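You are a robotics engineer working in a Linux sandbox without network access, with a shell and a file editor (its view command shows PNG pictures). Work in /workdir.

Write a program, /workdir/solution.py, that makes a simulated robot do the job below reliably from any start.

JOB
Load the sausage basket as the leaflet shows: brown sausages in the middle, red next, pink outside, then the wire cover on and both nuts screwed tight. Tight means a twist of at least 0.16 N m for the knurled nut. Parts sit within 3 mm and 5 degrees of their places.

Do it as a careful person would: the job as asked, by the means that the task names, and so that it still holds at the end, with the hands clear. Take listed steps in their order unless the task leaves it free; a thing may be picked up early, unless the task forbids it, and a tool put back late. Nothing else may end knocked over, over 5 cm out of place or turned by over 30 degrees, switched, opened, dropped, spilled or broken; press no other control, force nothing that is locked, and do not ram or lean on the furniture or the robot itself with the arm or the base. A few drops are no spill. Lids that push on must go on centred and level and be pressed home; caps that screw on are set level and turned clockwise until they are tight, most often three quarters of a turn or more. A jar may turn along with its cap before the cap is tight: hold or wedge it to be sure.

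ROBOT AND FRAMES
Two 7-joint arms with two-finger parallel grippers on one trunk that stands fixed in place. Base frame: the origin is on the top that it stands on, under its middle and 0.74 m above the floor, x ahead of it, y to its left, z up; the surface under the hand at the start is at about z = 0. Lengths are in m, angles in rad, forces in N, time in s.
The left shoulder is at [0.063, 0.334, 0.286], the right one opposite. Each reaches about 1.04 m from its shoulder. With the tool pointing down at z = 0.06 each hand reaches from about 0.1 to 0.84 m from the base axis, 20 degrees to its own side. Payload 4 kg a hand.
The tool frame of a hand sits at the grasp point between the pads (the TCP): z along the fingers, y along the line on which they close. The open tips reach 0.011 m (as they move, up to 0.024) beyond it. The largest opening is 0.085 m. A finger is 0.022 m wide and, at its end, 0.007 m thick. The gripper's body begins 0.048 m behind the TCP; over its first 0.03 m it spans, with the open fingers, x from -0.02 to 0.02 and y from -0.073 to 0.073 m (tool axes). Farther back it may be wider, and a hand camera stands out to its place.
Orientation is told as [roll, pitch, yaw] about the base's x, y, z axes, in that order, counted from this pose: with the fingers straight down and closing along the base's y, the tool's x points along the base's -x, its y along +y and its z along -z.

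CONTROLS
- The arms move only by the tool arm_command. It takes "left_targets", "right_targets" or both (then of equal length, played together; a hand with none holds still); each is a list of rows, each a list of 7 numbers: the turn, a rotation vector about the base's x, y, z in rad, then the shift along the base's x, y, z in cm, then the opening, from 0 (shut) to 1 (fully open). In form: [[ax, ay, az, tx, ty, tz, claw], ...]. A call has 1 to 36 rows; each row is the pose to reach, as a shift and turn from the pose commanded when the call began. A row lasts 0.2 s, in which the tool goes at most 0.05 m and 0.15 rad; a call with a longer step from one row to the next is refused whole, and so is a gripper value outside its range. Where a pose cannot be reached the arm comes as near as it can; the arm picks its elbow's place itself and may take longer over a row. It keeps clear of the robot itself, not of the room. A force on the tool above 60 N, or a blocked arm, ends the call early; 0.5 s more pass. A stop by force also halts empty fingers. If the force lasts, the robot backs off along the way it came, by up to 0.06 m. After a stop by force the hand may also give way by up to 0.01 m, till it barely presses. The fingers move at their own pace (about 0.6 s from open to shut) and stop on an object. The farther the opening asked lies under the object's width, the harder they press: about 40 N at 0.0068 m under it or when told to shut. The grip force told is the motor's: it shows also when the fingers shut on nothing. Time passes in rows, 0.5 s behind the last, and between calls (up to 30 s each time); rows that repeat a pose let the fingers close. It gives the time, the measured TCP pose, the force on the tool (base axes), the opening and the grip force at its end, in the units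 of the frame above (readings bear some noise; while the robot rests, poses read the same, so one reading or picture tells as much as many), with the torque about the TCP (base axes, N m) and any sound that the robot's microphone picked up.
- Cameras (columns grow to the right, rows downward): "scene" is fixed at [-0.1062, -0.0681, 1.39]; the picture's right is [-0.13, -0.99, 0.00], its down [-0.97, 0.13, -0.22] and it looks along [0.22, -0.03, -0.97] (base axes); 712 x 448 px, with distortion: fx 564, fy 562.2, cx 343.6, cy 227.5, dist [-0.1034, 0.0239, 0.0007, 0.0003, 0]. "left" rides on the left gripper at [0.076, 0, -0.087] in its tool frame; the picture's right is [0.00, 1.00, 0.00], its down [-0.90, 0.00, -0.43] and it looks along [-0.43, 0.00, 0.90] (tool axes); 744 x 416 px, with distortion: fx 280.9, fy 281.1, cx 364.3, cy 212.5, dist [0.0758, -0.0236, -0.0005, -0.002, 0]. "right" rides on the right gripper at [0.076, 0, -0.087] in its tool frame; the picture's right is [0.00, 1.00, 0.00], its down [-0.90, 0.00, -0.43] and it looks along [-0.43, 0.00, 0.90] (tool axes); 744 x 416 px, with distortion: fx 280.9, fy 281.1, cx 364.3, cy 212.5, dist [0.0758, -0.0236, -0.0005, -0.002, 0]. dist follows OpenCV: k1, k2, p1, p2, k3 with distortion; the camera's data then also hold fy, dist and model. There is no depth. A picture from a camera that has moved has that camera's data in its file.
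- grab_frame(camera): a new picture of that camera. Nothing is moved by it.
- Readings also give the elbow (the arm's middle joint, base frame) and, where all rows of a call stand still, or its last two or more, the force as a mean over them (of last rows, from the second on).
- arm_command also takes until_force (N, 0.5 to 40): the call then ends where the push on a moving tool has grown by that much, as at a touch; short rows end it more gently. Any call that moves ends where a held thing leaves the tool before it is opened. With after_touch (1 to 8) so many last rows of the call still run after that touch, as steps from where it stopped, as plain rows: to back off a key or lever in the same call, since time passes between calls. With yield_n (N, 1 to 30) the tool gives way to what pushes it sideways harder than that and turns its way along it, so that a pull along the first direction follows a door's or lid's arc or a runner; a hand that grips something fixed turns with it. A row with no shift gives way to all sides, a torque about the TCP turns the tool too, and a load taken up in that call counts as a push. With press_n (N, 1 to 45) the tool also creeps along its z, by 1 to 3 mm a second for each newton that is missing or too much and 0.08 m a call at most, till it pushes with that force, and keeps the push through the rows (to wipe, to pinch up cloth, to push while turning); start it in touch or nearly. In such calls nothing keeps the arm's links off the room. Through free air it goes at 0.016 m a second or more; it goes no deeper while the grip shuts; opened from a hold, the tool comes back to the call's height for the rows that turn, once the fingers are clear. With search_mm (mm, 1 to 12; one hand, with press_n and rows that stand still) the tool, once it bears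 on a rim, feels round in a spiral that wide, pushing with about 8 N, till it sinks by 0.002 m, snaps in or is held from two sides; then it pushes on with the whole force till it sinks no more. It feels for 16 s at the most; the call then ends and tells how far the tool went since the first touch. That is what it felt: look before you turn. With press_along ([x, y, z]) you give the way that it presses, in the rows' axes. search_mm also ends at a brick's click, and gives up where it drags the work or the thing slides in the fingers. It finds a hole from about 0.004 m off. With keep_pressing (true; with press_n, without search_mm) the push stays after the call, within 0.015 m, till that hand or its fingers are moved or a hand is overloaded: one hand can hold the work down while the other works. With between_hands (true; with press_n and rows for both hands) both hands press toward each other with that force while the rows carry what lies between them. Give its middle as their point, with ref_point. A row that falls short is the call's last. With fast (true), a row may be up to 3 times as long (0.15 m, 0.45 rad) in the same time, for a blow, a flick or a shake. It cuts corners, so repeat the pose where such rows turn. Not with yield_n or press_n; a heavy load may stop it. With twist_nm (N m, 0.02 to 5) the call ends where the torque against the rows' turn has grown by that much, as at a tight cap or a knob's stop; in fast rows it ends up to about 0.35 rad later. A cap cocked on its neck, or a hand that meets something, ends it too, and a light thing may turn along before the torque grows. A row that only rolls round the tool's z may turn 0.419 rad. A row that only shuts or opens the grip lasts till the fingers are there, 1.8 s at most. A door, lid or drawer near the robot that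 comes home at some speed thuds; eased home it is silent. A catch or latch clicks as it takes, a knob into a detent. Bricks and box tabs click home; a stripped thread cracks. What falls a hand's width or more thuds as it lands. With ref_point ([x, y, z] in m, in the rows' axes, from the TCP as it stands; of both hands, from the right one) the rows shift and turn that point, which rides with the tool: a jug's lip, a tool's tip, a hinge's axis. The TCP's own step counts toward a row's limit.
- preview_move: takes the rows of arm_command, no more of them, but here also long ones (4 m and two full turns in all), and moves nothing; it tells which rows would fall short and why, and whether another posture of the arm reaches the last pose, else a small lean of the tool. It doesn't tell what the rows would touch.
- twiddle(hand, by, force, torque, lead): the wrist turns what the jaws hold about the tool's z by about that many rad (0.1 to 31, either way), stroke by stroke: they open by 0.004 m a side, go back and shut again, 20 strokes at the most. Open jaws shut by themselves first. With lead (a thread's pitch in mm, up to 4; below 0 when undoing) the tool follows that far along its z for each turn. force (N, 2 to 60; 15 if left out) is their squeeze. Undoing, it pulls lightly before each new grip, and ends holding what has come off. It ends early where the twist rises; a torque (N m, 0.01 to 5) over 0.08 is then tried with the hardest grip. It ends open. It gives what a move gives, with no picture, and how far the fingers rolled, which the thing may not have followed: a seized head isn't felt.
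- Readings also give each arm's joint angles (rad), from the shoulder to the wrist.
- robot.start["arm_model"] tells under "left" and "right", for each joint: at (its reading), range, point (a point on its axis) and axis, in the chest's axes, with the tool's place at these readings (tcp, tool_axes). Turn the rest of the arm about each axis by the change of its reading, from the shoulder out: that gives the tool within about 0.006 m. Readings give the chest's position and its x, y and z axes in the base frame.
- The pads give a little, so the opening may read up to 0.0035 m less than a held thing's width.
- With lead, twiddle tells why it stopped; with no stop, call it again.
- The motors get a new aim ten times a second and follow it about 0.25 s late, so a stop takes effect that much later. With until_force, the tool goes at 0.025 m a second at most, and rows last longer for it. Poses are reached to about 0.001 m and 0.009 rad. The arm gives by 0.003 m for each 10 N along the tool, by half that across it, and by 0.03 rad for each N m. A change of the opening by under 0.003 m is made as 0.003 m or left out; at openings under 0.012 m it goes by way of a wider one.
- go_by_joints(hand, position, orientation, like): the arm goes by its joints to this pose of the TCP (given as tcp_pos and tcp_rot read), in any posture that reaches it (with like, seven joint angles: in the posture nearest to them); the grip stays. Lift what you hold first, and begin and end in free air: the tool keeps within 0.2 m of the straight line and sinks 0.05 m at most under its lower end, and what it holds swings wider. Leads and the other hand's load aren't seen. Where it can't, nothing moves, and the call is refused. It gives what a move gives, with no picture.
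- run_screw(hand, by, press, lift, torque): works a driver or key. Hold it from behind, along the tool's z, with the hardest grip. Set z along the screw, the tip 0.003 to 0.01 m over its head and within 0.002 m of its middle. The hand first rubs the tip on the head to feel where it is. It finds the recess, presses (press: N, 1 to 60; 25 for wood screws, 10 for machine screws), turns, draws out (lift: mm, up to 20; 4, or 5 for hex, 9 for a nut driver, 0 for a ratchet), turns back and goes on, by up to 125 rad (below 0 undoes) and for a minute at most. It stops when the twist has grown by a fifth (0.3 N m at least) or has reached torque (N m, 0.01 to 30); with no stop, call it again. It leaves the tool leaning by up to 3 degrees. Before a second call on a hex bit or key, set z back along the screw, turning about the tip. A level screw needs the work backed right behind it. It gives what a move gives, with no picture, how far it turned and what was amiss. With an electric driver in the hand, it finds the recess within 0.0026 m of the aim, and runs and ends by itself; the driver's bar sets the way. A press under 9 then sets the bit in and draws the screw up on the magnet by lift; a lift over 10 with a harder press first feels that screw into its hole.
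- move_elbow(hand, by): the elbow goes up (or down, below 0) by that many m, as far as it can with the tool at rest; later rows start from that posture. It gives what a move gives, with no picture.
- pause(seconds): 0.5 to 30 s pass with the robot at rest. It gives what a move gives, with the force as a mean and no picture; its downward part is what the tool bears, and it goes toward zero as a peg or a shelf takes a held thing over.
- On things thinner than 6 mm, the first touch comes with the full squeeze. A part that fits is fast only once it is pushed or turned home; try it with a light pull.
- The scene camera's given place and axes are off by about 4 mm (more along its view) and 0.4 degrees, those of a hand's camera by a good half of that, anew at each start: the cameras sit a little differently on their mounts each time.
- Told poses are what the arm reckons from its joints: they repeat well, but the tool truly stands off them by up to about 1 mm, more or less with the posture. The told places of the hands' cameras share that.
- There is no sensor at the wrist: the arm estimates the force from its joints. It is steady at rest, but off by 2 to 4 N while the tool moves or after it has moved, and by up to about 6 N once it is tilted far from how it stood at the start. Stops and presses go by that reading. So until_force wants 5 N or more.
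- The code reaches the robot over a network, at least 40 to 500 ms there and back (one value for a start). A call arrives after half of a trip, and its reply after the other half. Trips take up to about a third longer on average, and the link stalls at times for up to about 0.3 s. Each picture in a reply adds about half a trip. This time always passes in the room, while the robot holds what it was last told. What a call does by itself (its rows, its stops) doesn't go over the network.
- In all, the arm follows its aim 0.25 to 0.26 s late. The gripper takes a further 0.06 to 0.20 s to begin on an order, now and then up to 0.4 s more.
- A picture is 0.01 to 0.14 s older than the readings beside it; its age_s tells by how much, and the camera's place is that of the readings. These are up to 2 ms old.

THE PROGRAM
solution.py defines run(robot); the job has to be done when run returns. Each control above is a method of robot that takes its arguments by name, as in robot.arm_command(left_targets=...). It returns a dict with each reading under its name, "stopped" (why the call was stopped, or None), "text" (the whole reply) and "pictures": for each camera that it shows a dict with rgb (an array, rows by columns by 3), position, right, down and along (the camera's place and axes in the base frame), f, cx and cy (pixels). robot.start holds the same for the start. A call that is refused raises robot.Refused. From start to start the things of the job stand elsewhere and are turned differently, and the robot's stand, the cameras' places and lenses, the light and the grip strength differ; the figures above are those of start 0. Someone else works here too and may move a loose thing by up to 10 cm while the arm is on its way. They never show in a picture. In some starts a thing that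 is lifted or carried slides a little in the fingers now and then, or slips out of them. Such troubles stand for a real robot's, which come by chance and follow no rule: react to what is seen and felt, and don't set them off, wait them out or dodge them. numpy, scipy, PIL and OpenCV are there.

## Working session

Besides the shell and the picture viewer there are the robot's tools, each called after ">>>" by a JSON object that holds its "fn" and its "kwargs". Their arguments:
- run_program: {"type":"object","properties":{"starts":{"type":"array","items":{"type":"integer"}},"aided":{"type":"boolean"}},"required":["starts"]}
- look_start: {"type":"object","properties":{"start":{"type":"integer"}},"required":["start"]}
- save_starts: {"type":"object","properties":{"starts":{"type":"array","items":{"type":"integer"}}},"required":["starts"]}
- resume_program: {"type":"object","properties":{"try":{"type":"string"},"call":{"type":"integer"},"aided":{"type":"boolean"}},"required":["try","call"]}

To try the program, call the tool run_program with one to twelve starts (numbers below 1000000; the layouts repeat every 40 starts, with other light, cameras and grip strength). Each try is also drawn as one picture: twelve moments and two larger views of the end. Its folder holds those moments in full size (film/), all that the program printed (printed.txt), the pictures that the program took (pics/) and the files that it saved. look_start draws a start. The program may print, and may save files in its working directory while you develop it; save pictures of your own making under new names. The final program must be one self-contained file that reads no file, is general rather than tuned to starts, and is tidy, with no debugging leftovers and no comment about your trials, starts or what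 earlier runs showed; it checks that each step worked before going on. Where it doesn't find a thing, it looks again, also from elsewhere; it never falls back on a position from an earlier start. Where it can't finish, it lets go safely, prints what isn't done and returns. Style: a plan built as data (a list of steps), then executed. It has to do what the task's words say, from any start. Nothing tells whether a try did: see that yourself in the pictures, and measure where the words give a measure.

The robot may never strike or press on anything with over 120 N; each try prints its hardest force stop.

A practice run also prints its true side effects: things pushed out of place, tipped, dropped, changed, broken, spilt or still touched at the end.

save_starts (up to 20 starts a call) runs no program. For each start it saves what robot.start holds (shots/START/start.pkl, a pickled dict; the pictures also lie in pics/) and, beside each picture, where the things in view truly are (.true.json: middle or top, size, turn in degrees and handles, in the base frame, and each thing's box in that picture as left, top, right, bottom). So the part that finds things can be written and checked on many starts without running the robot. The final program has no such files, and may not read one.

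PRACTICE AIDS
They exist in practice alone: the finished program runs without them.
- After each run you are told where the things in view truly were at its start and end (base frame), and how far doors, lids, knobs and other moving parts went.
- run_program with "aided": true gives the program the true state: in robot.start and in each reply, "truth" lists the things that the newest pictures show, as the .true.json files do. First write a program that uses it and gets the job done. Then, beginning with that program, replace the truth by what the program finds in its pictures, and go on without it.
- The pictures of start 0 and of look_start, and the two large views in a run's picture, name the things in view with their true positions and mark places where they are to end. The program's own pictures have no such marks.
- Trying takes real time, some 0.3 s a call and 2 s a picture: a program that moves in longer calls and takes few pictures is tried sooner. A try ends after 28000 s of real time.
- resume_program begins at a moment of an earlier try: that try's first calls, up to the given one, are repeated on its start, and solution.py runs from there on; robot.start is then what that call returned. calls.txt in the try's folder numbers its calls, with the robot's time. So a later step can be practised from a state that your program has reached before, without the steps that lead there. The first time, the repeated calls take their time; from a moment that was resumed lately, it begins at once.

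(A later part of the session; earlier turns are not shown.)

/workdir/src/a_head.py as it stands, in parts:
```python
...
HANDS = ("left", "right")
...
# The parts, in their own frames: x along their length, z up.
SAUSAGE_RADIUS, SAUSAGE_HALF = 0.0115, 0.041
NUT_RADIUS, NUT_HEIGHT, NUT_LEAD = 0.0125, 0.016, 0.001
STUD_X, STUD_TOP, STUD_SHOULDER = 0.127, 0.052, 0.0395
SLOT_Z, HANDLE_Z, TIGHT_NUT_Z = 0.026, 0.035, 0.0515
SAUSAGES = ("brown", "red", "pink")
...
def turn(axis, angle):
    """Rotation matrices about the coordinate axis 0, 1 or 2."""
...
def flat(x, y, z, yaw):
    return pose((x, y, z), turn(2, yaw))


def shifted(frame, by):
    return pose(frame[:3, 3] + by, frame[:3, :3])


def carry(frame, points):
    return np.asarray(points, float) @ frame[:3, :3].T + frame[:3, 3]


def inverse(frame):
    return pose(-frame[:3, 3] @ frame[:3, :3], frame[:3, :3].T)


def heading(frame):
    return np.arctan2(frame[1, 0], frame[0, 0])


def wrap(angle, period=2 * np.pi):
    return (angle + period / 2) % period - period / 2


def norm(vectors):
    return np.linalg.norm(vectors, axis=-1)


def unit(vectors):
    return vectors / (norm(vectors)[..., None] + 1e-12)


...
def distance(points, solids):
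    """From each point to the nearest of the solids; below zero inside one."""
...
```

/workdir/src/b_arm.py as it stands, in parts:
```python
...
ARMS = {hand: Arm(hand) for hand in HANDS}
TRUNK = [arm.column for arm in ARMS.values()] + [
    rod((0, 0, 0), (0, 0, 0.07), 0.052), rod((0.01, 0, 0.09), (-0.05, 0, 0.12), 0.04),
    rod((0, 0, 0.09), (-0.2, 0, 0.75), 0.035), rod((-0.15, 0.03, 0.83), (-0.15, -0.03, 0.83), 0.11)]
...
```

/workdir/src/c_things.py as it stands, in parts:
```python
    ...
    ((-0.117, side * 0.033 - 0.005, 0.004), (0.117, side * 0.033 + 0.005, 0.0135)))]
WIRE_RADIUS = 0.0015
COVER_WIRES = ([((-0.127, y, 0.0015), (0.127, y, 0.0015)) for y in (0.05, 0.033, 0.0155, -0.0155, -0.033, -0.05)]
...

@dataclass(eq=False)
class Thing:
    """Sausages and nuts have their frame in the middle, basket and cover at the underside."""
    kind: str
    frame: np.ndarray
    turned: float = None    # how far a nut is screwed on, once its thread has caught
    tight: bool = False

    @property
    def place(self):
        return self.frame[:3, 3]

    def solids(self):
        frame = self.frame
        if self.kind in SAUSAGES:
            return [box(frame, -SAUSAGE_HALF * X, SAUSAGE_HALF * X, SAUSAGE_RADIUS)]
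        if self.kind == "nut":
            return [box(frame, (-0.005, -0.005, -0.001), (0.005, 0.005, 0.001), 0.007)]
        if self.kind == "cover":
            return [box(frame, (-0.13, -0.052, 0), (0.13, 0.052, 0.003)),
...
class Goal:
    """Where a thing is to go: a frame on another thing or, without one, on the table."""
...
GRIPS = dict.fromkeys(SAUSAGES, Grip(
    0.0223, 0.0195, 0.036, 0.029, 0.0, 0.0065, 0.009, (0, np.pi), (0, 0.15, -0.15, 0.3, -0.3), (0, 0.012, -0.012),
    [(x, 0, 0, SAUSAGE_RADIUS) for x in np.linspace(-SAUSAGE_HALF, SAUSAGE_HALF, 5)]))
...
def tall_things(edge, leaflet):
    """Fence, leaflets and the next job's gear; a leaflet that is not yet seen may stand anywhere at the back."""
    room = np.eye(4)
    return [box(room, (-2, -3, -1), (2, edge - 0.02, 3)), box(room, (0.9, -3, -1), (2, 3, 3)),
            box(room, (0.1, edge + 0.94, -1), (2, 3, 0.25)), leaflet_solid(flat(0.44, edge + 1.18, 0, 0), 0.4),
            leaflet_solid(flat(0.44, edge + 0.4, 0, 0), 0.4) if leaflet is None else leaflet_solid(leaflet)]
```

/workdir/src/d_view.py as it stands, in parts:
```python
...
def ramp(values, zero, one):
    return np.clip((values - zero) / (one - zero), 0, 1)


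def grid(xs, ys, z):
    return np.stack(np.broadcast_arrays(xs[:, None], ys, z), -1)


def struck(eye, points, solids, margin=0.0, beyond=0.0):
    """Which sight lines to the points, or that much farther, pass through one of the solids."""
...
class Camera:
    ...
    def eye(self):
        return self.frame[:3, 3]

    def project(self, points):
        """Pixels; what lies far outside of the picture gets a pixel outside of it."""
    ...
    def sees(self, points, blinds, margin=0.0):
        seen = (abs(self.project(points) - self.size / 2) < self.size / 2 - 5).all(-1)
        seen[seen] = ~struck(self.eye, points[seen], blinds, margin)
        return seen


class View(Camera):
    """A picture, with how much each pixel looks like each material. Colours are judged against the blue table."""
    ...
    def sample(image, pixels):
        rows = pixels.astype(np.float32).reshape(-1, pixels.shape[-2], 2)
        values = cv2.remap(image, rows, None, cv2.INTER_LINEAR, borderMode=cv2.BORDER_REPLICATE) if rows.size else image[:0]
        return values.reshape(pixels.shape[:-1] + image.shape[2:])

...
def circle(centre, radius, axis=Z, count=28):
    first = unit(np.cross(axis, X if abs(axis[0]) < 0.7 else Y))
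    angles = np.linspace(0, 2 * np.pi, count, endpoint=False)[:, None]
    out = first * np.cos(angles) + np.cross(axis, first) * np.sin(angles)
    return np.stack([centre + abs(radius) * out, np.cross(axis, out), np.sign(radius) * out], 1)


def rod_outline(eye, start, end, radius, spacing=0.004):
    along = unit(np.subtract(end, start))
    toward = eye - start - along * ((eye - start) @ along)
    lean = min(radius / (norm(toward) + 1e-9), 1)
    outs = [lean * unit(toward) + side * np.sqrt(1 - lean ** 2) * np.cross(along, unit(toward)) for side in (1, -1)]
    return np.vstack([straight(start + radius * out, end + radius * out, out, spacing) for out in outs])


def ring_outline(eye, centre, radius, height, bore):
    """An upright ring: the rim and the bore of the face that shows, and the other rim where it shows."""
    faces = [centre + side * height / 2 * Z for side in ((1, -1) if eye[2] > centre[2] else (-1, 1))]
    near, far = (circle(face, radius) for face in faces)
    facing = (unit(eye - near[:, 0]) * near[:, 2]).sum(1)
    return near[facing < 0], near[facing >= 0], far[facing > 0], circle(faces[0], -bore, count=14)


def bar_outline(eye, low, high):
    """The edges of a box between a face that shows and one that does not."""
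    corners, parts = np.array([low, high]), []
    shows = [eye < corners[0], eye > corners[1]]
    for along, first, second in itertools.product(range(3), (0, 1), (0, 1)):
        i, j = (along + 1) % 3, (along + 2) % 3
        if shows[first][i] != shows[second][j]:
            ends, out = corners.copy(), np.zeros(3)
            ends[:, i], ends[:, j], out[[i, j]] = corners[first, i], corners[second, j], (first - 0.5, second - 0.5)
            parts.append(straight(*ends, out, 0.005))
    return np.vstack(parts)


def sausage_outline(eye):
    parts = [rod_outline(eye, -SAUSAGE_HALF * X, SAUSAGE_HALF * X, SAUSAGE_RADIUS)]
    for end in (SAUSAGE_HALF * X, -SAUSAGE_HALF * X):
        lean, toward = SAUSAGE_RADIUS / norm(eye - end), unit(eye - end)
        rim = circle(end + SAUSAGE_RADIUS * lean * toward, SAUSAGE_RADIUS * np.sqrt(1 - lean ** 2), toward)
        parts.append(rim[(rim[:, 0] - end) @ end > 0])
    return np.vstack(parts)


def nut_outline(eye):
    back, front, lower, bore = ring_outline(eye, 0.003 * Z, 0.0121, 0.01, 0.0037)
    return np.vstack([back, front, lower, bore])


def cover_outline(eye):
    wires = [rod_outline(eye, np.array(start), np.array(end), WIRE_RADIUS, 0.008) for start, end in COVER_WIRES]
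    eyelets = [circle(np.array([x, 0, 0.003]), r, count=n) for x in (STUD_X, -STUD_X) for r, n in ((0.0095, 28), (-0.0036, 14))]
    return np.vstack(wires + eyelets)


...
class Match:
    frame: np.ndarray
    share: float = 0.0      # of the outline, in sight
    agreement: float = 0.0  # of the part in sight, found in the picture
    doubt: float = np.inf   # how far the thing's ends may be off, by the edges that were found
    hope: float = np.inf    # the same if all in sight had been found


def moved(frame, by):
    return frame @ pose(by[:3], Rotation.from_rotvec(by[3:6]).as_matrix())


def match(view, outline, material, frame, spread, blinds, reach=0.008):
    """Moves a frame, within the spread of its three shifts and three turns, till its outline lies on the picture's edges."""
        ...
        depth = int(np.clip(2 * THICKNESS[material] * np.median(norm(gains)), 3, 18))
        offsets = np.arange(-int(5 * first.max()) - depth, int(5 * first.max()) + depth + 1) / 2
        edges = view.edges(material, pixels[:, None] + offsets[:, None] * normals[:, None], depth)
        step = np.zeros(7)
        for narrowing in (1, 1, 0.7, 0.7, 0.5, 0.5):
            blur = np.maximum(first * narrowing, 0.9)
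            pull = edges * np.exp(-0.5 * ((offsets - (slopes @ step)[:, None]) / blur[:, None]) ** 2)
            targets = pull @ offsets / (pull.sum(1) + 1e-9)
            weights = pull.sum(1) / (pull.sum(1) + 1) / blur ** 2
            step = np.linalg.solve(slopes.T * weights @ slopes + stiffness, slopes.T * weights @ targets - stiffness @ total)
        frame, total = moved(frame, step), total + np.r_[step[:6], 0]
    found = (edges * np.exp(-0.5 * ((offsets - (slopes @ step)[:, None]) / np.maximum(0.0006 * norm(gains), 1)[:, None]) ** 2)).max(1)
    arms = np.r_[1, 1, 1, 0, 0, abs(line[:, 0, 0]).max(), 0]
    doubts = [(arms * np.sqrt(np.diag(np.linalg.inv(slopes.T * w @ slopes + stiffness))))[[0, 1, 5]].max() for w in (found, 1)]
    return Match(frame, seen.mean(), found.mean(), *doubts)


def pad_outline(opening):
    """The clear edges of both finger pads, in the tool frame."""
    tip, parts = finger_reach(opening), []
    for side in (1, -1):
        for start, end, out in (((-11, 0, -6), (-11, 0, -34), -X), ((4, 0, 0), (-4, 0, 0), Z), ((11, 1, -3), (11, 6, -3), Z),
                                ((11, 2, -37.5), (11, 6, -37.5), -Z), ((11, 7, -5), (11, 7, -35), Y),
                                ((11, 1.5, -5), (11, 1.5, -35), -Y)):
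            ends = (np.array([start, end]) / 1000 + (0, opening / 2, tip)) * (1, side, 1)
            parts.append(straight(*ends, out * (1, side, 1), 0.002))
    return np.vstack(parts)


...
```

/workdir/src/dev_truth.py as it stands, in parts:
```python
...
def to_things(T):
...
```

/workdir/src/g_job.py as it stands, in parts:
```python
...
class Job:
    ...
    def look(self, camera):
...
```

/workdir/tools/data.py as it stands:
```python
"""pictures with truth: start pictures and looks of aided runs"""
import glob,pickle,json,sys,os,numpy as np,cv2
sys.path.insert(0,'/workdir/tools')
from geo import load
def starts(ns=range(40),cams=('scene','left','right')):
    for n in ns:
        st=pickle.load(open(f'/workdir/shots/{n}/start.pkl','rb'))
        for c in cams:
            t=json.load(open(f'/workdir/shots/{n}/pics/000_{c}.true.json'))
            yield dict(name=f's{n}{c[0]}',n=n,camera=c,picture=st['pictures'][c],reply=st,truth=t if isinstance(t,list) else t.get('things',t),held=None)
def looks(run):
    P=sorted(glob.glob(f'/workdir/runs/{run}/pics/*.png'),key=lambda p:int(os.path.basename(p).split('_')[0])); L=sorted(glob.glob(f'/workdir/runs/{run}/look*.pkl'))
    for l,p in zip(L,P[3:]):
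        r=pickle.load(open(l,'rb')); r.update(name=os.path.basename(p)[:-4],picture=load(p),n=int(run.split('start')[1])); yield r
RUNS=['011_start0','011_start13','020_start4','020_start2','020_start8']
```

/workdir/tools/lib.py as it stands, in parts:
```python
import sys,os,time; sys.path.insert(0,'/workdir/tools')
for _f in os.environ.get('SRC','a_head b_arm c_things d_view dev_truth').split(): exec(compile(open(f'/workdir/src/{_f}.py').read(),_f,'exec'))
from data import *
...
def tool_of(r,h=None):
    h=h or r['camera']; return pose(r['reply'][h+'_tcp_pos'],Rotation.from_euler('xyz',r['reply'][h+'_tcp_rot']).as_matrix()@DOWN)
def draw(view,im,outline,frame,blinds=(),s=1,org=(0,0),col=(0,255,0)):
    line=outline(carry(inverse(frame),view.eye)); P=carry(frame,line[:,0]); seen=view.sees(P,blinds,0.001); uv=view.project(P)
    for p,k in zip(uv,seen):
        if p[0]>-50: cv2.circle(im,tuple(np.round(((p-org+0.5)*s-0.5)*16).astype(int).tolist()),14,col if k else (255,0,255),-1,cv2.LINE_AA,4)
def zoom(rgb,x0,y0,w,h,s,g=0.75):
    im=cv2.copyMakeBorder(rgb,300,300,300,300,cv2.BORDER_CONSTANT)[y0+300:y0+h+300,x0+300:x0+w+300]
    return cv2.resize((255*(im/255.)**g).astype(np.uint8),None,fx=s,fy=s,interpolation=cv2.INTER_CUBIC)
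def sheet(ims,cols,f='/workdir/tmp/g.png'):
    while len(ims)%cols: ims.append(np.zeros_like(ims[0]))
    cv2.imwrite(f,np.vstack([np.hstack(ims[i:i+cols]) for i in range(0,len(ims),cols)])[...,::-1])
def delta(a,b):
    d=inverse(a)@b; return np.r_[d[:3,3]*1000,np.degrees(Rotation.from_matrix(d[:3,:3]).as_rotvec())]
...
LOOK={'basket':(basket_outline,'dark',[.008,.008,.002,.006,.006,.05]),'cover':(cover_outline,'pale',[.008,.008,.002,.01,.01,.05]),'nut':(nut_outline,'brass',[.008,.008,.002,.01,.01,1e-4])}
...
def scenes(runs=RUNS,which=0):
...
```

```bash
cd /workdir && export OMP_NUM_THREADS=1 && python3 - <<'EOF'
p='/workdir/src/c_things.py'; s=open(p).read()
a=s.index("WIRE_RADIUS = "); b=s.index("\n\n@dataclass(eq=False)\nclass Thing")
s=s[:a]+'''WIRE_RADIUS = 0.00125
COVER_WIRES = ([((-0.127, y, 0.002), (0.127, y, 0.002)) for y in (0.0501, 0.0331, 0.0161, -0.0161, -0.0331, -0.0501)]
               + [((x, -0.05, 0.006), (x, 0.05, 0.006)) for x in (0.04, -0.04)]
               + [((x, y, 0.0026), (x, 5 * y, 0.0026)) for x in (0.127, -0.127) for y in (0.01, -0.01)])
'''+s[b:]
open(p,'w').write(s)
p='/workdir/src/d_view.py'; s=open(p).read()
s=s.replace("((0.0095, 28), (-0.0036, 14))","((0.0092, 28), (-0.0038, 14))")
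a=s.index("def ring_outline"); b=s.index("def bar_outline"); s=s[:a]+s[b:]
a=s.index("def nut_outline"); b=s.index("def cover_outline")
s=s[:a]+'''def nut_outline(eye):
    """The top's rim and bore, and the near side of the knurl's lower rim."""
    lower = circle(-0.0022 * Z, 0.0119)
    return np.vstack([circle(0.008 * Z, 0.01185), circle(0.008 * Z, -0.00345, count=14),
                      lower[((eye - lower[:, 0]) * lower[:, 2]).sum(1) > 0]])


'''+s[b:]
open(p,'w').write(s)
EOF
cat > tmp/held.py <<'EOF'
exec(open('/workdir/tools/lib.py').read())
ims=[]
for r,v,T,things in scenes():
    for t in things:
        if t.held and t.kind in('brown','pink'):
            o,mat,sp=LOOK[t.kind]; f0=T@r['held'][2]; m=match(v,o,mat,f0,[.005,.0005,.003,1e-4,.004,.005],t.bl); fr=match(v,o,mat,f0,[.005,.0005,.003,1e-4,.1,.005],t.bl)
            print(r['run'],r['name'],t.kind,delta(f0,m.frame)[[0,2,4]],delta(f0,fr.frame)[[0,2,4]],np.array([m.agreement,fr.agreement,m.doubt*1000]))
            org=np.array([300,90]); im=zoom(r['picture']['rgb'],*org,120,240,2); draw(v,im,o,m.frame,t.bl,2,org); ims.append(im)
sheet(ims[:12],6)
EOF
python3 tmp/held.py
```

```text
011_start0 033_right brown [ 0.11 -0.15 -0.1 ] [ 1.11 -3.94 -4.1 ] [0.52 0.57 0.36]
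011_start0 035_right brown [-0.77 -0.3  -0.14] [ 0.24 -3.48 -4.44] [0.62 0.63 0.33]
011_start0 067_left brown [-0.99  1.48 -0.05] [-1.33 -0.07 -2.82] [0.71 0.7  0.18]
011_start0 069_left brown [-0.86  0.19 -0.05] [-1.21 -1.31 -2.68] [0.77 0.77 0.19]
011_start0 155_right pink [-2.29  7.31 -0.13] [ 0.14 -0.74 -9.46] [0.58 0.69 0.3 ]
011_start0 157_right pink [-2.12  7.2  -0.14] [ 0.13 -0.7  -9.36] [0.61 0.81 0.3 ]
011_start0 186_left pink [ 1.49 -2.21 -0.09] [ 3.06 -2.93 -1.24] [0.47 0.46 1.39]
011_start0 188_left pink [ 0.89 -1.42 -0.15] [ 2.85 -2.71 -1.04] [0.65 0.66 1.03]
011_start13 029_right brown [ 3.7  -2.53 -0.08] [  5.96   3.08 -11.62] [0.43 0.51 1.3 ]
011_start13 031_right brown [ 2.58 -1.59 -0.  ] [ 2.59 -1.57 -0.05] [0.5  0.5  1.26]
011_start13 061_right brown [-0.15 -0.95 -0.11] [ 1.38 -2.49 -1.37] [0.5  0.51 0.63]
011_start13 063_right brown [-0.79 -1.22 -0.15] [ 0.85 -2.87 -1.54] [0.65 0.64 0.6 ]
011_start13 147_right pink [-0.93 -0.3  -0.15] [ 0.81 -2.13 -1.58] [0.66 0.65 0.57]
011_start13 149_right pink [-0.93 -0.3  -0.16] [ 0.44 -1.73 -1.26] [0.72 0.72 0.57]
011_start13 173_right pink [ 0.48 -1.14 -0.15] [ 1.98 -2.14 -0.97] [0.54 0.56 0.86]
011_start13 175_right pink [ 0.67 -1.23 -0.12] [ 1.59 -1.87 -0.61] [0.72 0.72 0.83]
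020_start4 040_right brown [ 2.22 -2.67 -0.07] [  4.74   3.86 -13.38] [0.51 0.4  1.26]
020_start4 042_right brown [ 1.62 -1.76 -0.01] [ 1.68 -1.76 -0.09] [0.53 0.54 1.21]
020_start4 070_right brown [ 1.32 -2.16 -0.17] [ 3.22 -3.2  -1.74] [0.45 0.48 0.99]
020_start4 072_right brown [ 1.21 -1.56 -0.19] [ 2.68 -2.59 -1.05] [0.72 0.73 0.81]
020_start4 163_left pink [-5.68  5.38 -0.18] [ 1.61 -1.92 -7.47] [0.43 0.61 0.61]
020_start4 165_left pink [-5.07  5.6  -0.19] [ 2.07 -2.35 -7.88] [0.4  0.66 0.61]
020_start4 193_right pink [-1.8   1.12 -0.13] [ 0.13 -1.83 -2.6 ] [0.68 0.66 0.41]
020_start4 195_right pink [-1.62  0.98 -0.21] [ 0.08 -1.7  -2.4 ] [0.81 0.82 0.4 ]
020_start8 037_left brown [ 0.97 -1.75 -0.03] [ 1.34 -2.12 -0.32] [0.55 0.55 0.64]
020_start8 039_left brown [ 0.22 -1.41 -0.1 ] [ 1.4  -2.62 -1.01] [0.53 0.55 0.62]
020_start8 071_right brown [ 0.3  -1.04 -0.11] [ 1.48 -1.94 -0.86] [0.53 0.53 0.77]
020_start8 073_right brown [ 0.62 -1.14 -0.09] [ 1.36 -1.73 -0.52] [0.6  0.6  0.75]
020_start8 159_left pink [-0.59 -0.39 -0.02] [-0.21 -1.39 -1.16] [0.54 0.54 0.34]
020_start8 162_left pink [-0.8   0.4  -0.07] [-0.25 -1.07 -1.4 ] [0.76 0.75 0.3 ]
020_start8 192_right pink [-0.25 -0.12 -0.13] [ 1.04 -2.24 -2.11] [0.56 0.56 0.4 ]
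020_start8 215_right pink [ 1.14 -1.53 -0.03] [ 1.35  1.05 -4.56] [0.47 0.39 0.99]
020_start8 217_right pink [ 0.95 -1.22 -0.11] [ 1.55 -1.64 -0.48] [0.64 0.65 0.74]
```

View /workdir/tmp/g.png

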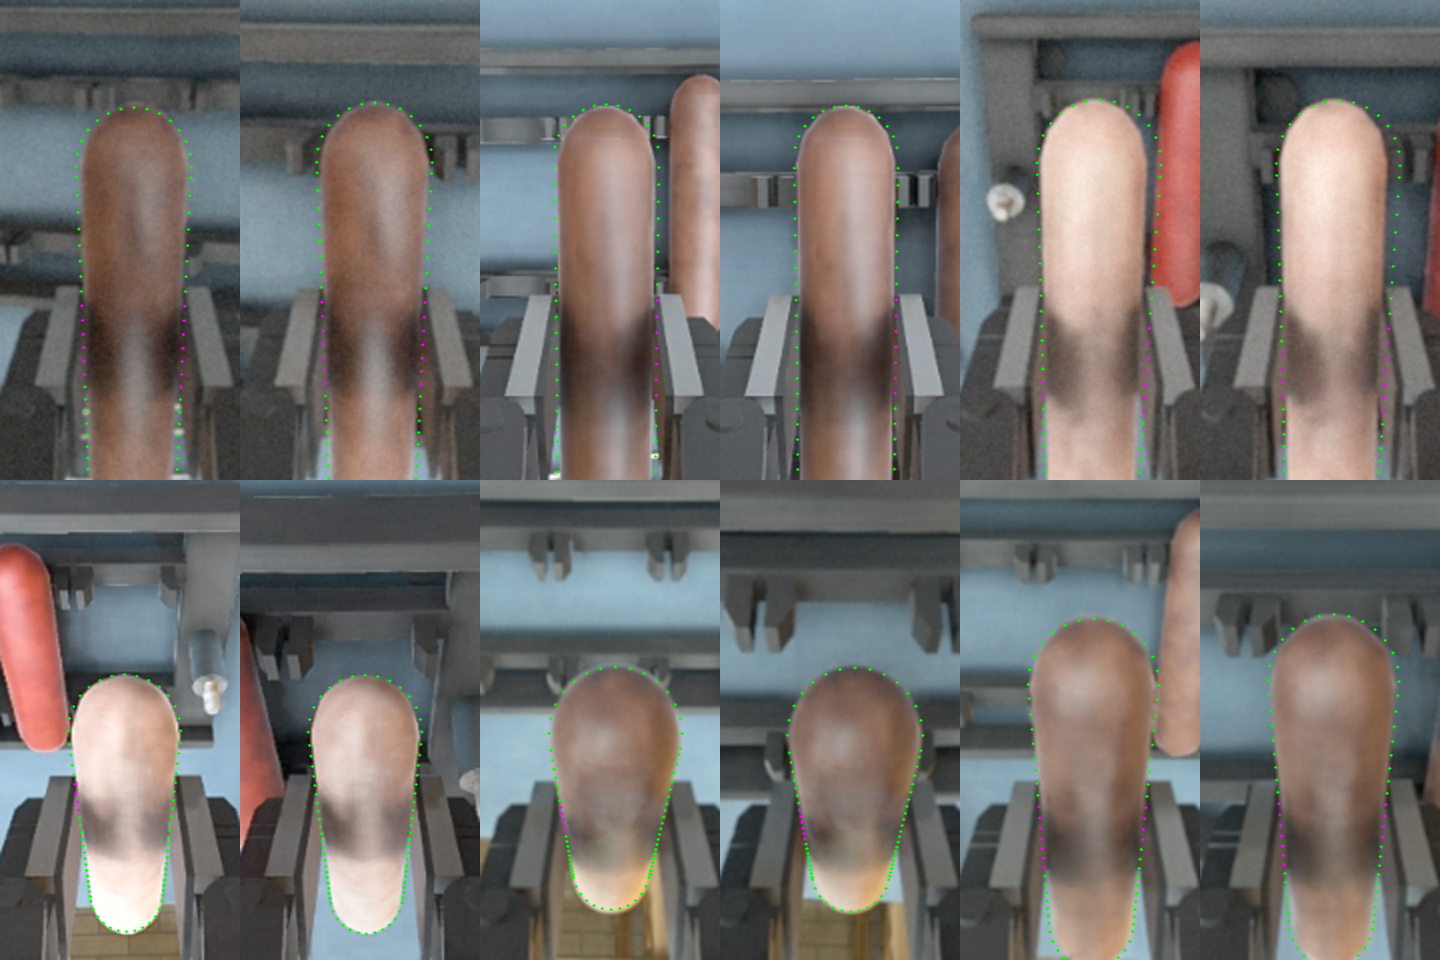

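```bash
cd /workdir && export OMP_NUM_THREADS=1 && python3 - <<'EOF'
p='/workdir/src/d_view.py'; s=open(p).read()
a=s.index("    share: float = 0.0 "); b=s.index("def moved(")
s=s[:a]+'''    share: float = 0.0      # how much of the outline is in sight
    agreement: float = 0.0  # how well that part lies on edges of the picture
    doubt: float = 1.0      # how far off that may still leave the thing's ends


'''+s[b:]
s=s.replace("weights = pull.sum(1) / (pull.sum(1) + 1) / blur ** 2","weights = 0.4 * pull.sum(1) / (pull.sum(1) + 1) / blur ** 2")
a=s.index("    arms = np.r_[1, 1, 1"); b=s.index("def pad_outline")
s=s[:a]+'''    leads = gains[:, :2] ** 2
    errors = np.sqrt(np.diag(np.linalg.inv(0.4 * slopes.T @ slopes + stiffness)))
    doubt = max(*errors[:2], errors[5] * abs(line[:, 0, 0]).max())
    return Match(frame, seen.mean(), np.sqrt(np.prod(found @ leads / leads.sum(0))), doubt)


'''+s[b:]
s=s.replace('''    parts = [rod_outline(eye, -SAUSAGE_HALF * X, SAUSAGE_HALF * X, SAUSAGE_RADIUS)]
    for end in (SAUSAGE_HALF * X, -SAUSAGE_HALF * X):
        lean, toward = SAUSAGE_RADIUS / norm(eye - end), unit(eye - end)
        rim = circle(end + SAUSAGE_RADIUS * lean * toward, SAUSAGE_RADIUS * np.sqrt(1 - lean ** 2), toward)
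''','''    radius = 0.97 * SAUSAGE_RADIUS
    parts = [rod_outline(eye, -SAUSAGE_HALF * X, SAUSAGE_HALF * X, radius)]
    for end in (SAUSAGE_HALF * X, -SAUSAGE_HALF * X):
        lean, toward = radius / norm(eye - end), unit(eye - end)
        rim = circle(end + radius * lean * toward, radius * np.sqrt(1 - lean ** 2), toward)
''')
s+='''

def true_mount(picture, tool, opening):
    """The camera's frame on its tool, corrected by where the finger pads show; None if they are not made out."""
    view = View(picture)
    told = inverse(view.frame) @ tool
    pads = pad_outline(opening) @ told[:3, :3].T + np.outer((1, 0, 0), told[:3, 3])
    best = max((match(view, lambda eye: pads, None, shifted(view.frame, view.frame[:3, :2] @ step), [0.004] * 6, [], 0.005)
                for step in itertools.product((0, 0.003, -0.003), repeat=2)), key=lambda found: found.agreement)
    return inverse(best.frame @ told) @ view.frame if best.agreement > 0.65 else None
'''
open(p,'w').write(s)
s=open('/workdir/src/a_head.py').read().replace("0.0115, 0.041\n","0.0115, 0.0414\n"); open('/workdir/src/a_head.py','w').write(s)
s=open('/workdir/src/c_things.py').read().replace('''    tight: bool = False

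''','''    tight: bool = False
    doubt: float = 0.01     # how far off the frame may be
    seen: bool = False      # whether the newest picture showed it
    lost: bool = False

'''); open('/workdir/src/c_things.py','w').write(s)
EOF
cat > src/e_table.py <<'EOF'


# ---------------------------------------------------------------- finding things

@dataclass
class Looks:
    """How one kind of thing shows in pictures."""
    outline: object
    material: str
    rests: tuple        # the heights at which it lies level
    spread: tuple       # how far it is looked for: three shifts and three turns
    planes: tuple       # the heights at which a new one is sought
    turns: int          # at how many headings
    sides: tuple        # how far inside and outside of its outline the material is compared
    count: int


LOOKS = {kind: Looks(sausage_outline, kind, (SAUSAGE_RADIUS, SAUSAGE_RADIUS + BOARD, SLOT_Z),
                     (0.01, 0.01, 0.006, 1e-4, 0.1, 0.15), (0.018,), 24, (0.005, 0.005), 2) for kind in SAUSAGES}
LOOKS["nut"] = Looks(nut_outline, "brass", (NUT_HEIGHT / 2, NUT_HEIGHT / 2 + BOARD),
                     (0.01, 0.01, 0.006, 0.1, 0.1, 1e-4), (0.01, 0.035, 0.055), 1, (0.003, 0.004), 2)
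LOOKS["cover"] = Looks(cover_outline, "pale", (0.0, STUD_SHOULDER),
                       (0.008, 0.008, 0.008, 0.05, 0.05, 0.05), (0.0, STUD_SHOULDER, 0.02), 90, (0.001, 0.005), 1)
LOOKS["basket"] = Looks(basket_outline, "dark", (0.0,), (0.01, 0.01, 0.001, 0.005, 0.005, 0.05), (0.0,), 60, (0.003, 0.009), 1)
LEAFLET = Looks(leaflet_outline, "pale", (0.0,), (0.02, 0.02, 0.002, 0.003, 0.003, 0.05), (0.0,), 90, (0.01, 0.01), 1)
CELL, FINE = 0.01, 0.0025
FAIR, GOOD = 0.4, 0.55      # agreements that keep a known thing, and that admit a new one


def refit(view, looks, frame, blinds, doubt=None):
    """The best match near a frame. Lying still within the doubt, and lying level, go before other poses."""
    def fit(start, spread, reach):
        return match(view, looks.outline, looks.material, start, spread, blinds, reach)

    free = fit(frame, looks.spread, looks.spread[0])
    if not free.share:
        return free
    slack = 0.0005 + 0.003 * norm(frame[:3, 3] - view.eye)
    options = [(free.agreement - 0.06, free)]
    for height in looks.rests:
        sight = free.frame[:3, 3] - view.eye
        if abs(height - free.frame[2, 3]) < 0.012:
            start = flat(*(view.eye + sight * (height - view.eye[2]) / sight[2]), heading(free.frame))
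            level = fit(start, np.minimum(looks.spread, (1, 1, slack, 0.005, 0.005, 1)), 0.003)
            options.append((level.agreement - 0.02, level))
    if doubt:
        doubt = max(doubt, 0.001) + slack / 2
        still = fit(frame, np.minimum(looks.spread, (doubt, doubt, slack, 0.005, 0.005, doubt / 0.15)), 0.004)
        options.append((still.agreement, Match(still.frame, still.share, still.agreement, free.doubt)))
    return max(options, key=lambda option: option[0])[1]


def refit_held(view, looks, frame, blinds):
    """The best match of a thing between the fingers, where it can only slide along the pads and swing."""
    def fit(start, slide, swing):
        spread = np.minimum(looks.spread, (slide, 0.0005, slide, 0.004, swing, 0.004))
        return match(view, looks.outline, looks.material, start, spread, blinds, max(slide, 0.003))

    options = [(fit(frame, 0.001, 0.004), 0), (fit(frame, 0.008, 0.004), 0.03), (fit(frame, 0.008, 0.15), 0.08)]
    if max(found.agreement for found, _ in options) < GOOD:
        options += [(fit(moved(frame, (x, 0, z, 0, swing, 0)), 0.008, 0.15), 0.1)
                    for x, z, swing in itertools.product((-0.024, -0.008, 0.008, 0.024), (0, -0.01), (0, 0.25, -0.25))]
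    return max(options, key=lambda option: option[0].agreement - option[1])[0]


def likely_frames(view, looks, cells, open_to_view, height, most):
    """The frames at which the picture, laid flat over the table's cells, fits a thing's outline best."""
    line = looks.outline(5 * Z)
    line = line[line[:, 0, 2] < 0.04]
    fine = grid(*(np.arange(cells[0, 0, i], cells[-1, -1, i], FINE) for i in (0, 1)), height + np.median(line[:, 0, 2]))
    picture = np.minimum(view.sample(view.materials[looks.material], view.project(fine)), 1)
    picture = cv2.GaussianBlur(picture * cv2.resize(open_to_view.astype(np.float32), picture.shape[::-1]), (0, 0), 0.7)
    half = int((norm(line[:, 0]).max() + looks.sides[1]) / FINE) + 2
    yaws, scores = np.linspace(-np.pi / 2, np.pi / 2, looks.turns, endpoint=False), []
    for yaw in yaws:
        kernel = np.zeros((2 * half + 1,) * 2, np.float32)
        for side, weight in ((-looks.sides[0], 1), (looks.sides[1], -1)):
            spots = (line[:, 0] + side * unit(line[:, 2] * (1, 1, 0))) @ turn(2, yaw).T
            np.add.at(kernel, tuple(np.rint(spots[:, :2] / FINE).astype(int).T + half), weight / len(line))
        scores.append(cv2.filter2D(picture, -1, kernel, borderType=cv2.BORDER_CONSTANT))
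    best, which = np.max(scores, 0), np.argmax(scores, 0)
    peaks = np.argwhere((best == ndimage.maximum_filter(best, 13)) & (best > max(0.12, 0.5 * best.max() * (looks.count == 1))))
    return [flat(*fine[i, j, :2], height, yaws[which[i, j]]) for i, j in sorted(peaks, key=lambda p: -best[tuple(p)])[:most]]


def sausage_colour(view, frame, blinds):
    spots = carry(frame, grid(np.linspace(-0.04, 0.04, 15), np.array([-0.005, 0, 0.005]), 0.0).reshape(-1, 3))
    spots = spots[view.sees(spots, blinds)]
    if len(spots) < 15:
        return None
    red, _, light = np.median(view.sample(view.tones, view.project(spots)), 0)
    return "red" if red > 0.43 else "pink" if light - 1.5 * red > -0.08 else "brown"


def table_edge(view):
    """Where the table ends on the right, next to the fence."""
    ys = np.arange(-1.2, -0.3, 0.005)
    blue = view.sample(view.materials["table"], view.project(grid(np.arange(-0.05, 0.7, 0.01), ys, 0.0)))
    return ys[ndimage.correlate1d(blue.mean(0), [-1] * 10 + [0] + [1] * 10).argmax()]


class Table:
    """What is known of the table and the things on it."""

    def __init__(self, scene):
        self.edge, self.leaflet, self.things = table_edge(scene), None, []
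        self.cells = grid(np.arange(-0.06, 0.68, CELL), self.edge + np.arange(0, 0.88, CELL), 0.0)
        self.bare = np.zeros(self.cells.shape[:2], bool)
        self.interest = np.zeros(self.bare.shape)     # how much each cell is worth a look
        self.wonder(np.array([0.25, self.edge + 0.36, 0]), 0.4)

    @property
    def basket(self):
        return next(thing for thing in self.things if thing.kind == "basket")

    def of(self, kind):
        return [thing for thing in self.things if thing.kind == kind and not thing.lost]

    def missing(self):
        return [kind for kind in ("cover", "basket", *SAUSAGES, "nut") if len(self.of(kind)) < LOOKS[kind].count]

    def tall(self):
        return tall_things(self.edge, self.leaflet)

    def solids(self, but=None):
        return [solid for thing in self.things if thing is not but for solid in thing.solids()]

    def blinds(self, but):
        return [solid for thing in self.things if thing not in but and not thing.lost for solid in thing.blinds()]

    def riders(self, basket, held=None):
        return [thing for thing in self.things if thing not in (basket, held)
                and (abs(carry(inverse(basket.frame), thing.place)) < (0.14, 0.04, 0.07)).all()]

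    def wonder(self, place, radius):
        """Makes the cells round a place, and less so all others, worth a look."""
        self.interest = np.maximum(self.interest, 0.03 + ramp(norm((self.cells - place)[..., :2]), radius + 0.05, radius))

    def lose(self, thing):
        thing.lost = True
        self.wonder(thing.place, 0.12)
        if thing.kind != "basket":
            self.things.remove(thing)

    def update(self, view, blinds, held=None):
        """Takes in a picture of a hand's camera: follows the known things, and seeks the missing ones."""
        open_to_view = self.chart(view, blinds, 0.62)
        blinds = blinds + self.tall()
        for thing in self.things:
            thing.seen = thing is held
        for thing in sorted(self.things, key=lambda thing: (thing.kind != "basket", thing.kind != "cover")):
            if thing is not held and not thing.lost:
                self.follow(view, thing, blinds, held)
        for kind in self.missing():
            if kind in self.missing() and open_to_view.any():
                self.seek(view, kind, open_to_view, blinds, held)
        self.interest[open_to_view & (norm(self.cells - view.eye) < 0.5)] *= 0.1

    def chart(self, view, blinds, farthest):
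        """Finds the leaflet and notes where the table is bare; gives the cells that are open to view."""
        near = (norm(self.cells - view.eye) < farthest) & (unit(view.eye - self.cells)[..., 2] > 0.45)
        open_to_view = near & view.sees(self.cells + 0.015 * Z, blinds)
        if self.leaflet is None:
            starts = likely_frames(view, LEAFLET, self.cells, open_to_view, 0.0, 12)
            found = [refit(view, LEAFLET, start, blinds) for start in starts
                     if start[0, 0] > 0.9 and start[0, 3] > 0.38 and start[1, 3] < self.edge + 0.65]
            best = max(found, key=lambda each: each.agreement * each.share, default=Match(None))
            self.leaflet = best.frame if best.agreement > FAIR and best.share > 0.4 and best.doubt < 0.005 else None
        open_to_view &= view.sees(self.cells + 0.015 * Z, self.tall())
        clear = open_to_view & view.sees(self.cells, blinds + self.solids(), 0.005)
        self.bare[clear] = view.sample(view.materials["table"], view.project(self.cells))[clear] > 0.4
        return open_to_view

    def follow(self, view, thing, blinds, held):
        """Corrects a known thing's frame, or gives it up if it is plainly not there."""
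        riders = [rider for basket in self.things if basket.kind == "basket" for rider in self.riders(basket, held)]
        covered = any(rider.kind == "cover" for rider in riders)
        if thing in riders and (self.basket.lost or covered and thing.kind in SAUSAGES):
            return
        blinds = blinds + self.blinds([thing]) + (thing.blinds()[:1] if thing.kind == "cover" else [])
        found = refit(view, LOOKS[thing.kind], thing.frame, blinds, thing.doubt)
        doubt = np.hypot(found.doubt, 0.004 * norm(thing.place - view.eye))
        plain = found.share > (0.5 if LOOKS[thing.kind].count == 2 else 0.25) and doubt < 0.004
        if found.agreement > FAIR and found.share > 0.1 and (plain or norm(found.frame[:3, 3] - thing.place) < 0.003):
            thing.seen = doubt < 0.004
            if doubt < 2 * max(thing.doubt, 0.001) or plain and norm(found.frame[:3, 3] - thing.place) > 3 * doubt:
                self.settle(thing, found.frame, doubt, held)
            if thing.kind in SAUSAGES and plain and doubt < 0.002:
                thing.kind = sausage_colour(view, thing.frame, blinds) or thing.kind
        elif plain and found.agreement < 0.3 and not (thing in riders and any(nut.turned for nut in riders)):
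            self.lose(thing)

    def settle(self, thing, frame, doubt, held):
        """Gives a thing a new frame; what lies in the basket goes along with it."""
        if thing.kind == "basket":
            for rider in self.riders(thing, held):
                rider.frame = frame @ inverse(thing.frame) @ rider.frame
        thing.frame, thing.doubt, thing.seen, thing.lost = frame, doubt, True, False

    def seek(self, view, kind, open_to_view, blinds, held):
        """Adds the things of a kind that the picture shows and that are not yet known."""
        looks = LOOKS["pink" if kind in SAUSAGES else kind]
        for height in looks.planes:
            for start in likely_frames(view, looks, self.cells, open_to_view, height, 6 * looks.count):
                if kind not in self.missing():
                    return
                if kind in SAUSAGES and sausage_colour(view, start, blinds) != kind or self.taken(view, kind, start):
                    continue
                self.admit(view, Thing(kind, start), blinds, held)

    def taken(self, view, kind, frame):
        """Whether what shows at a frame is a thing that is known already."""
        if LOOKS[kind].count == 1:
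            return False
        others = [solid for thing in self.things if thing.kind != "basket" for solid in thing.blinds()[:1]]
        return struck(view.eye, frame[None, :3, 3], others, beyond=0.06)[0]

    def admit(self, view, thing, blinds, held):
        old = next((other for other in self.things if other.kind == thing.kind and other.lost), None)
        riders = self.riders(old, held) if old else []
        if old and abs(wrap(heading(thing.frame) - heading(old.frame))) > np.pi / 2:
            thing.frame = thing.frame @ flat(0, 0, 0, np.pi)
        blinds = blinds + self.blinds(riders) + (thing.blinds()[:1] if thing.kind == "cover" else [])
        blinds += [solid for rider in riders
                   for solid in Thing(rider.kind, thing.frame @ inverse(old.frame) @ rider.frame).blinds()]
        found = refit(view, LOOKS[thing.kind], thing.frame, blinds)
        doubt = np.hypot(found.doubt, 0.004 * norm(thing.place - view.eye))
        if (found.agreement > GOOD and found.share > (0.7 if LOOKS[thing.kind].count == 2 else 0.35) and doubt < 0.005
                and not self.taken(view, thing.kind, found.frame)):
            self.settle(old or thing, found.frame, doubt, held)
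            self.things += [] if old else [thing]
            if thing.kind == "cover":
                self.things = [other for other in self.things if other.kind != "brown" or other is held or other.doubt < 0.0015
                               or not struck(view.eye, other.place[None], thing.blinds()[:1], 0.01)[0] or other.place[2] < thing.place[2]]

    def free_spots(self, thing):
        """Goals on bare table with room round them, the nearest to the basket first."""
        random, room = np.random.default_rng(0), ndimage.distance_transform_edt(np.pad(self.bare, 1))[1:-1, 1:-1] * CELL
        balls = np.array(GRIPS[thing.kind].outline, float)[:, :3]
        solids, spots = self.solids(thing) + TRUNK + self.tall(), []
        for cell in random.permutation(self.cells[room > 0.02])[:1500]:
            frame = flat(*cell[:2], LOOKS[thing.kind].rests[0], random.uniform(0, np.pi))
            points = carry(frame, np.vstack([balls, balls * (1, 0, 1)]))
            under = ndimage.map_coordinates(room, ((points - self.cells[0, 0]) / CELL).T[:2], order=1)
            if under.min() > 0.02 and cell[1] < self.edge + 0.7 and distance(points, solids).min() > 0.03:
                spots.append(Goal(frame))
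        return sorted(spots, key=lambda spot: norm(spot.frame[:3, 3] - self.basket.place - 0.1 * X))[:200:5]
EOF
sed -i 's/^SLOT_Z, HANDLE_Z, TIGHT_NUT_Z = 0.026, 0.035, 0.0515/BOARD, SLOT_Z, HANDLE_Z, TIGHT_NUT_Z = 0.008, 0.026, 0.035, 0.0515/' src/a_head.py
sed -i 's/a_head b_arm c_things d_view dev_truth/a_head b_arm c_things d_view e_table dev_truth/' tools/lib.py
cat > tmp/sc.py <<'EOF'
exec(open('/workdir/tools/lib.py').read())
from fence import edge as true_edge
E=[];t0=time.time()
for r in starts(cams=('scene',)):
    v=View(r['picture']); T=Table(v); bl=TRUNK+[s for a in HANDS for s in ARMS[a].solids(np.array(r['reply'][a+'_joint angles']))]
    T.chart(v,bl,2.0); L=[l for l in to_things(r['truth'])[1] if l[1,3]<T.edge+.8]
    ms=[true_mount(r['reply']['pictures'][h],tool_of(r,h),r['reply'][h+'_opening']) is None for h in HANDS]
    E.append(T.edge-true_edge(r['n'])); print(r['n'],'none' if T.leaflet is None else (delta(L[0],T.leaflet)[[0,1,5]].round(0) if L else T.leaflet[:2,3]),'NOMOUNT' if any(ms) else '',end='; ')
print(); print(np.array(E)*1000,time.time()-t0)
EOF
python3 tmp/sc.py
```

```text
0 [17.  4.  0.] ; 1 [-1.  2. -0.] ; 2 [ 4. -5. -0.] ; 3 none ; 4 [ 0.47 -0.43] ; 5 none ; 6 none ; 7 none ; 8 none ; 9 [ 0.5  -0.28] ; 10 none ; 11 [ 12. -10.  -0.] ; 12 [-3.  3. -0.] ; 13 [ 0.52 -0.47] ; 14 [7. 2. 0.] ; 15 [ 0.52 -0.38] ; 16 [-9. -2.  0.] ; 17 none ; 18 [5. 1. 0.] ; 19 [-0. -1. -0.] ; 20 none ; 21 [ 4. -1. -0.] ; 22 [ 1.  3. -0.] ; 23 none ; 24 [-1. -1. -0.] ; 25 [12.  4. -1.] ; 26 none ; 27 [-2.  1. -0.] ; 28 [ 6.  5. -0.] ; 29 [ 0.5  -0.39] ; 30 none ; 31 none ; 32 [-2. -3.  1.] ; 33 [-7.  3.  0.] ; 34 [5. 3. 0.] ; 35 [ 0.53 -0.47] ; 36 none ; 37 none ; 38 none ; 39 [3. 8. 0.] ; 
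[ 5. 10. -0. -5. -0. 20.  5.  5. -0. 10. 10. -5.  5. 10. 10. -5. -0.  5. 10. 10. 10.  5. 10. -0.  5. 10. 10.  5. 10. 20.  5. -0. -0.  5. 10. -0. -5.  5. -0. 15.] 38.98978781700134
```

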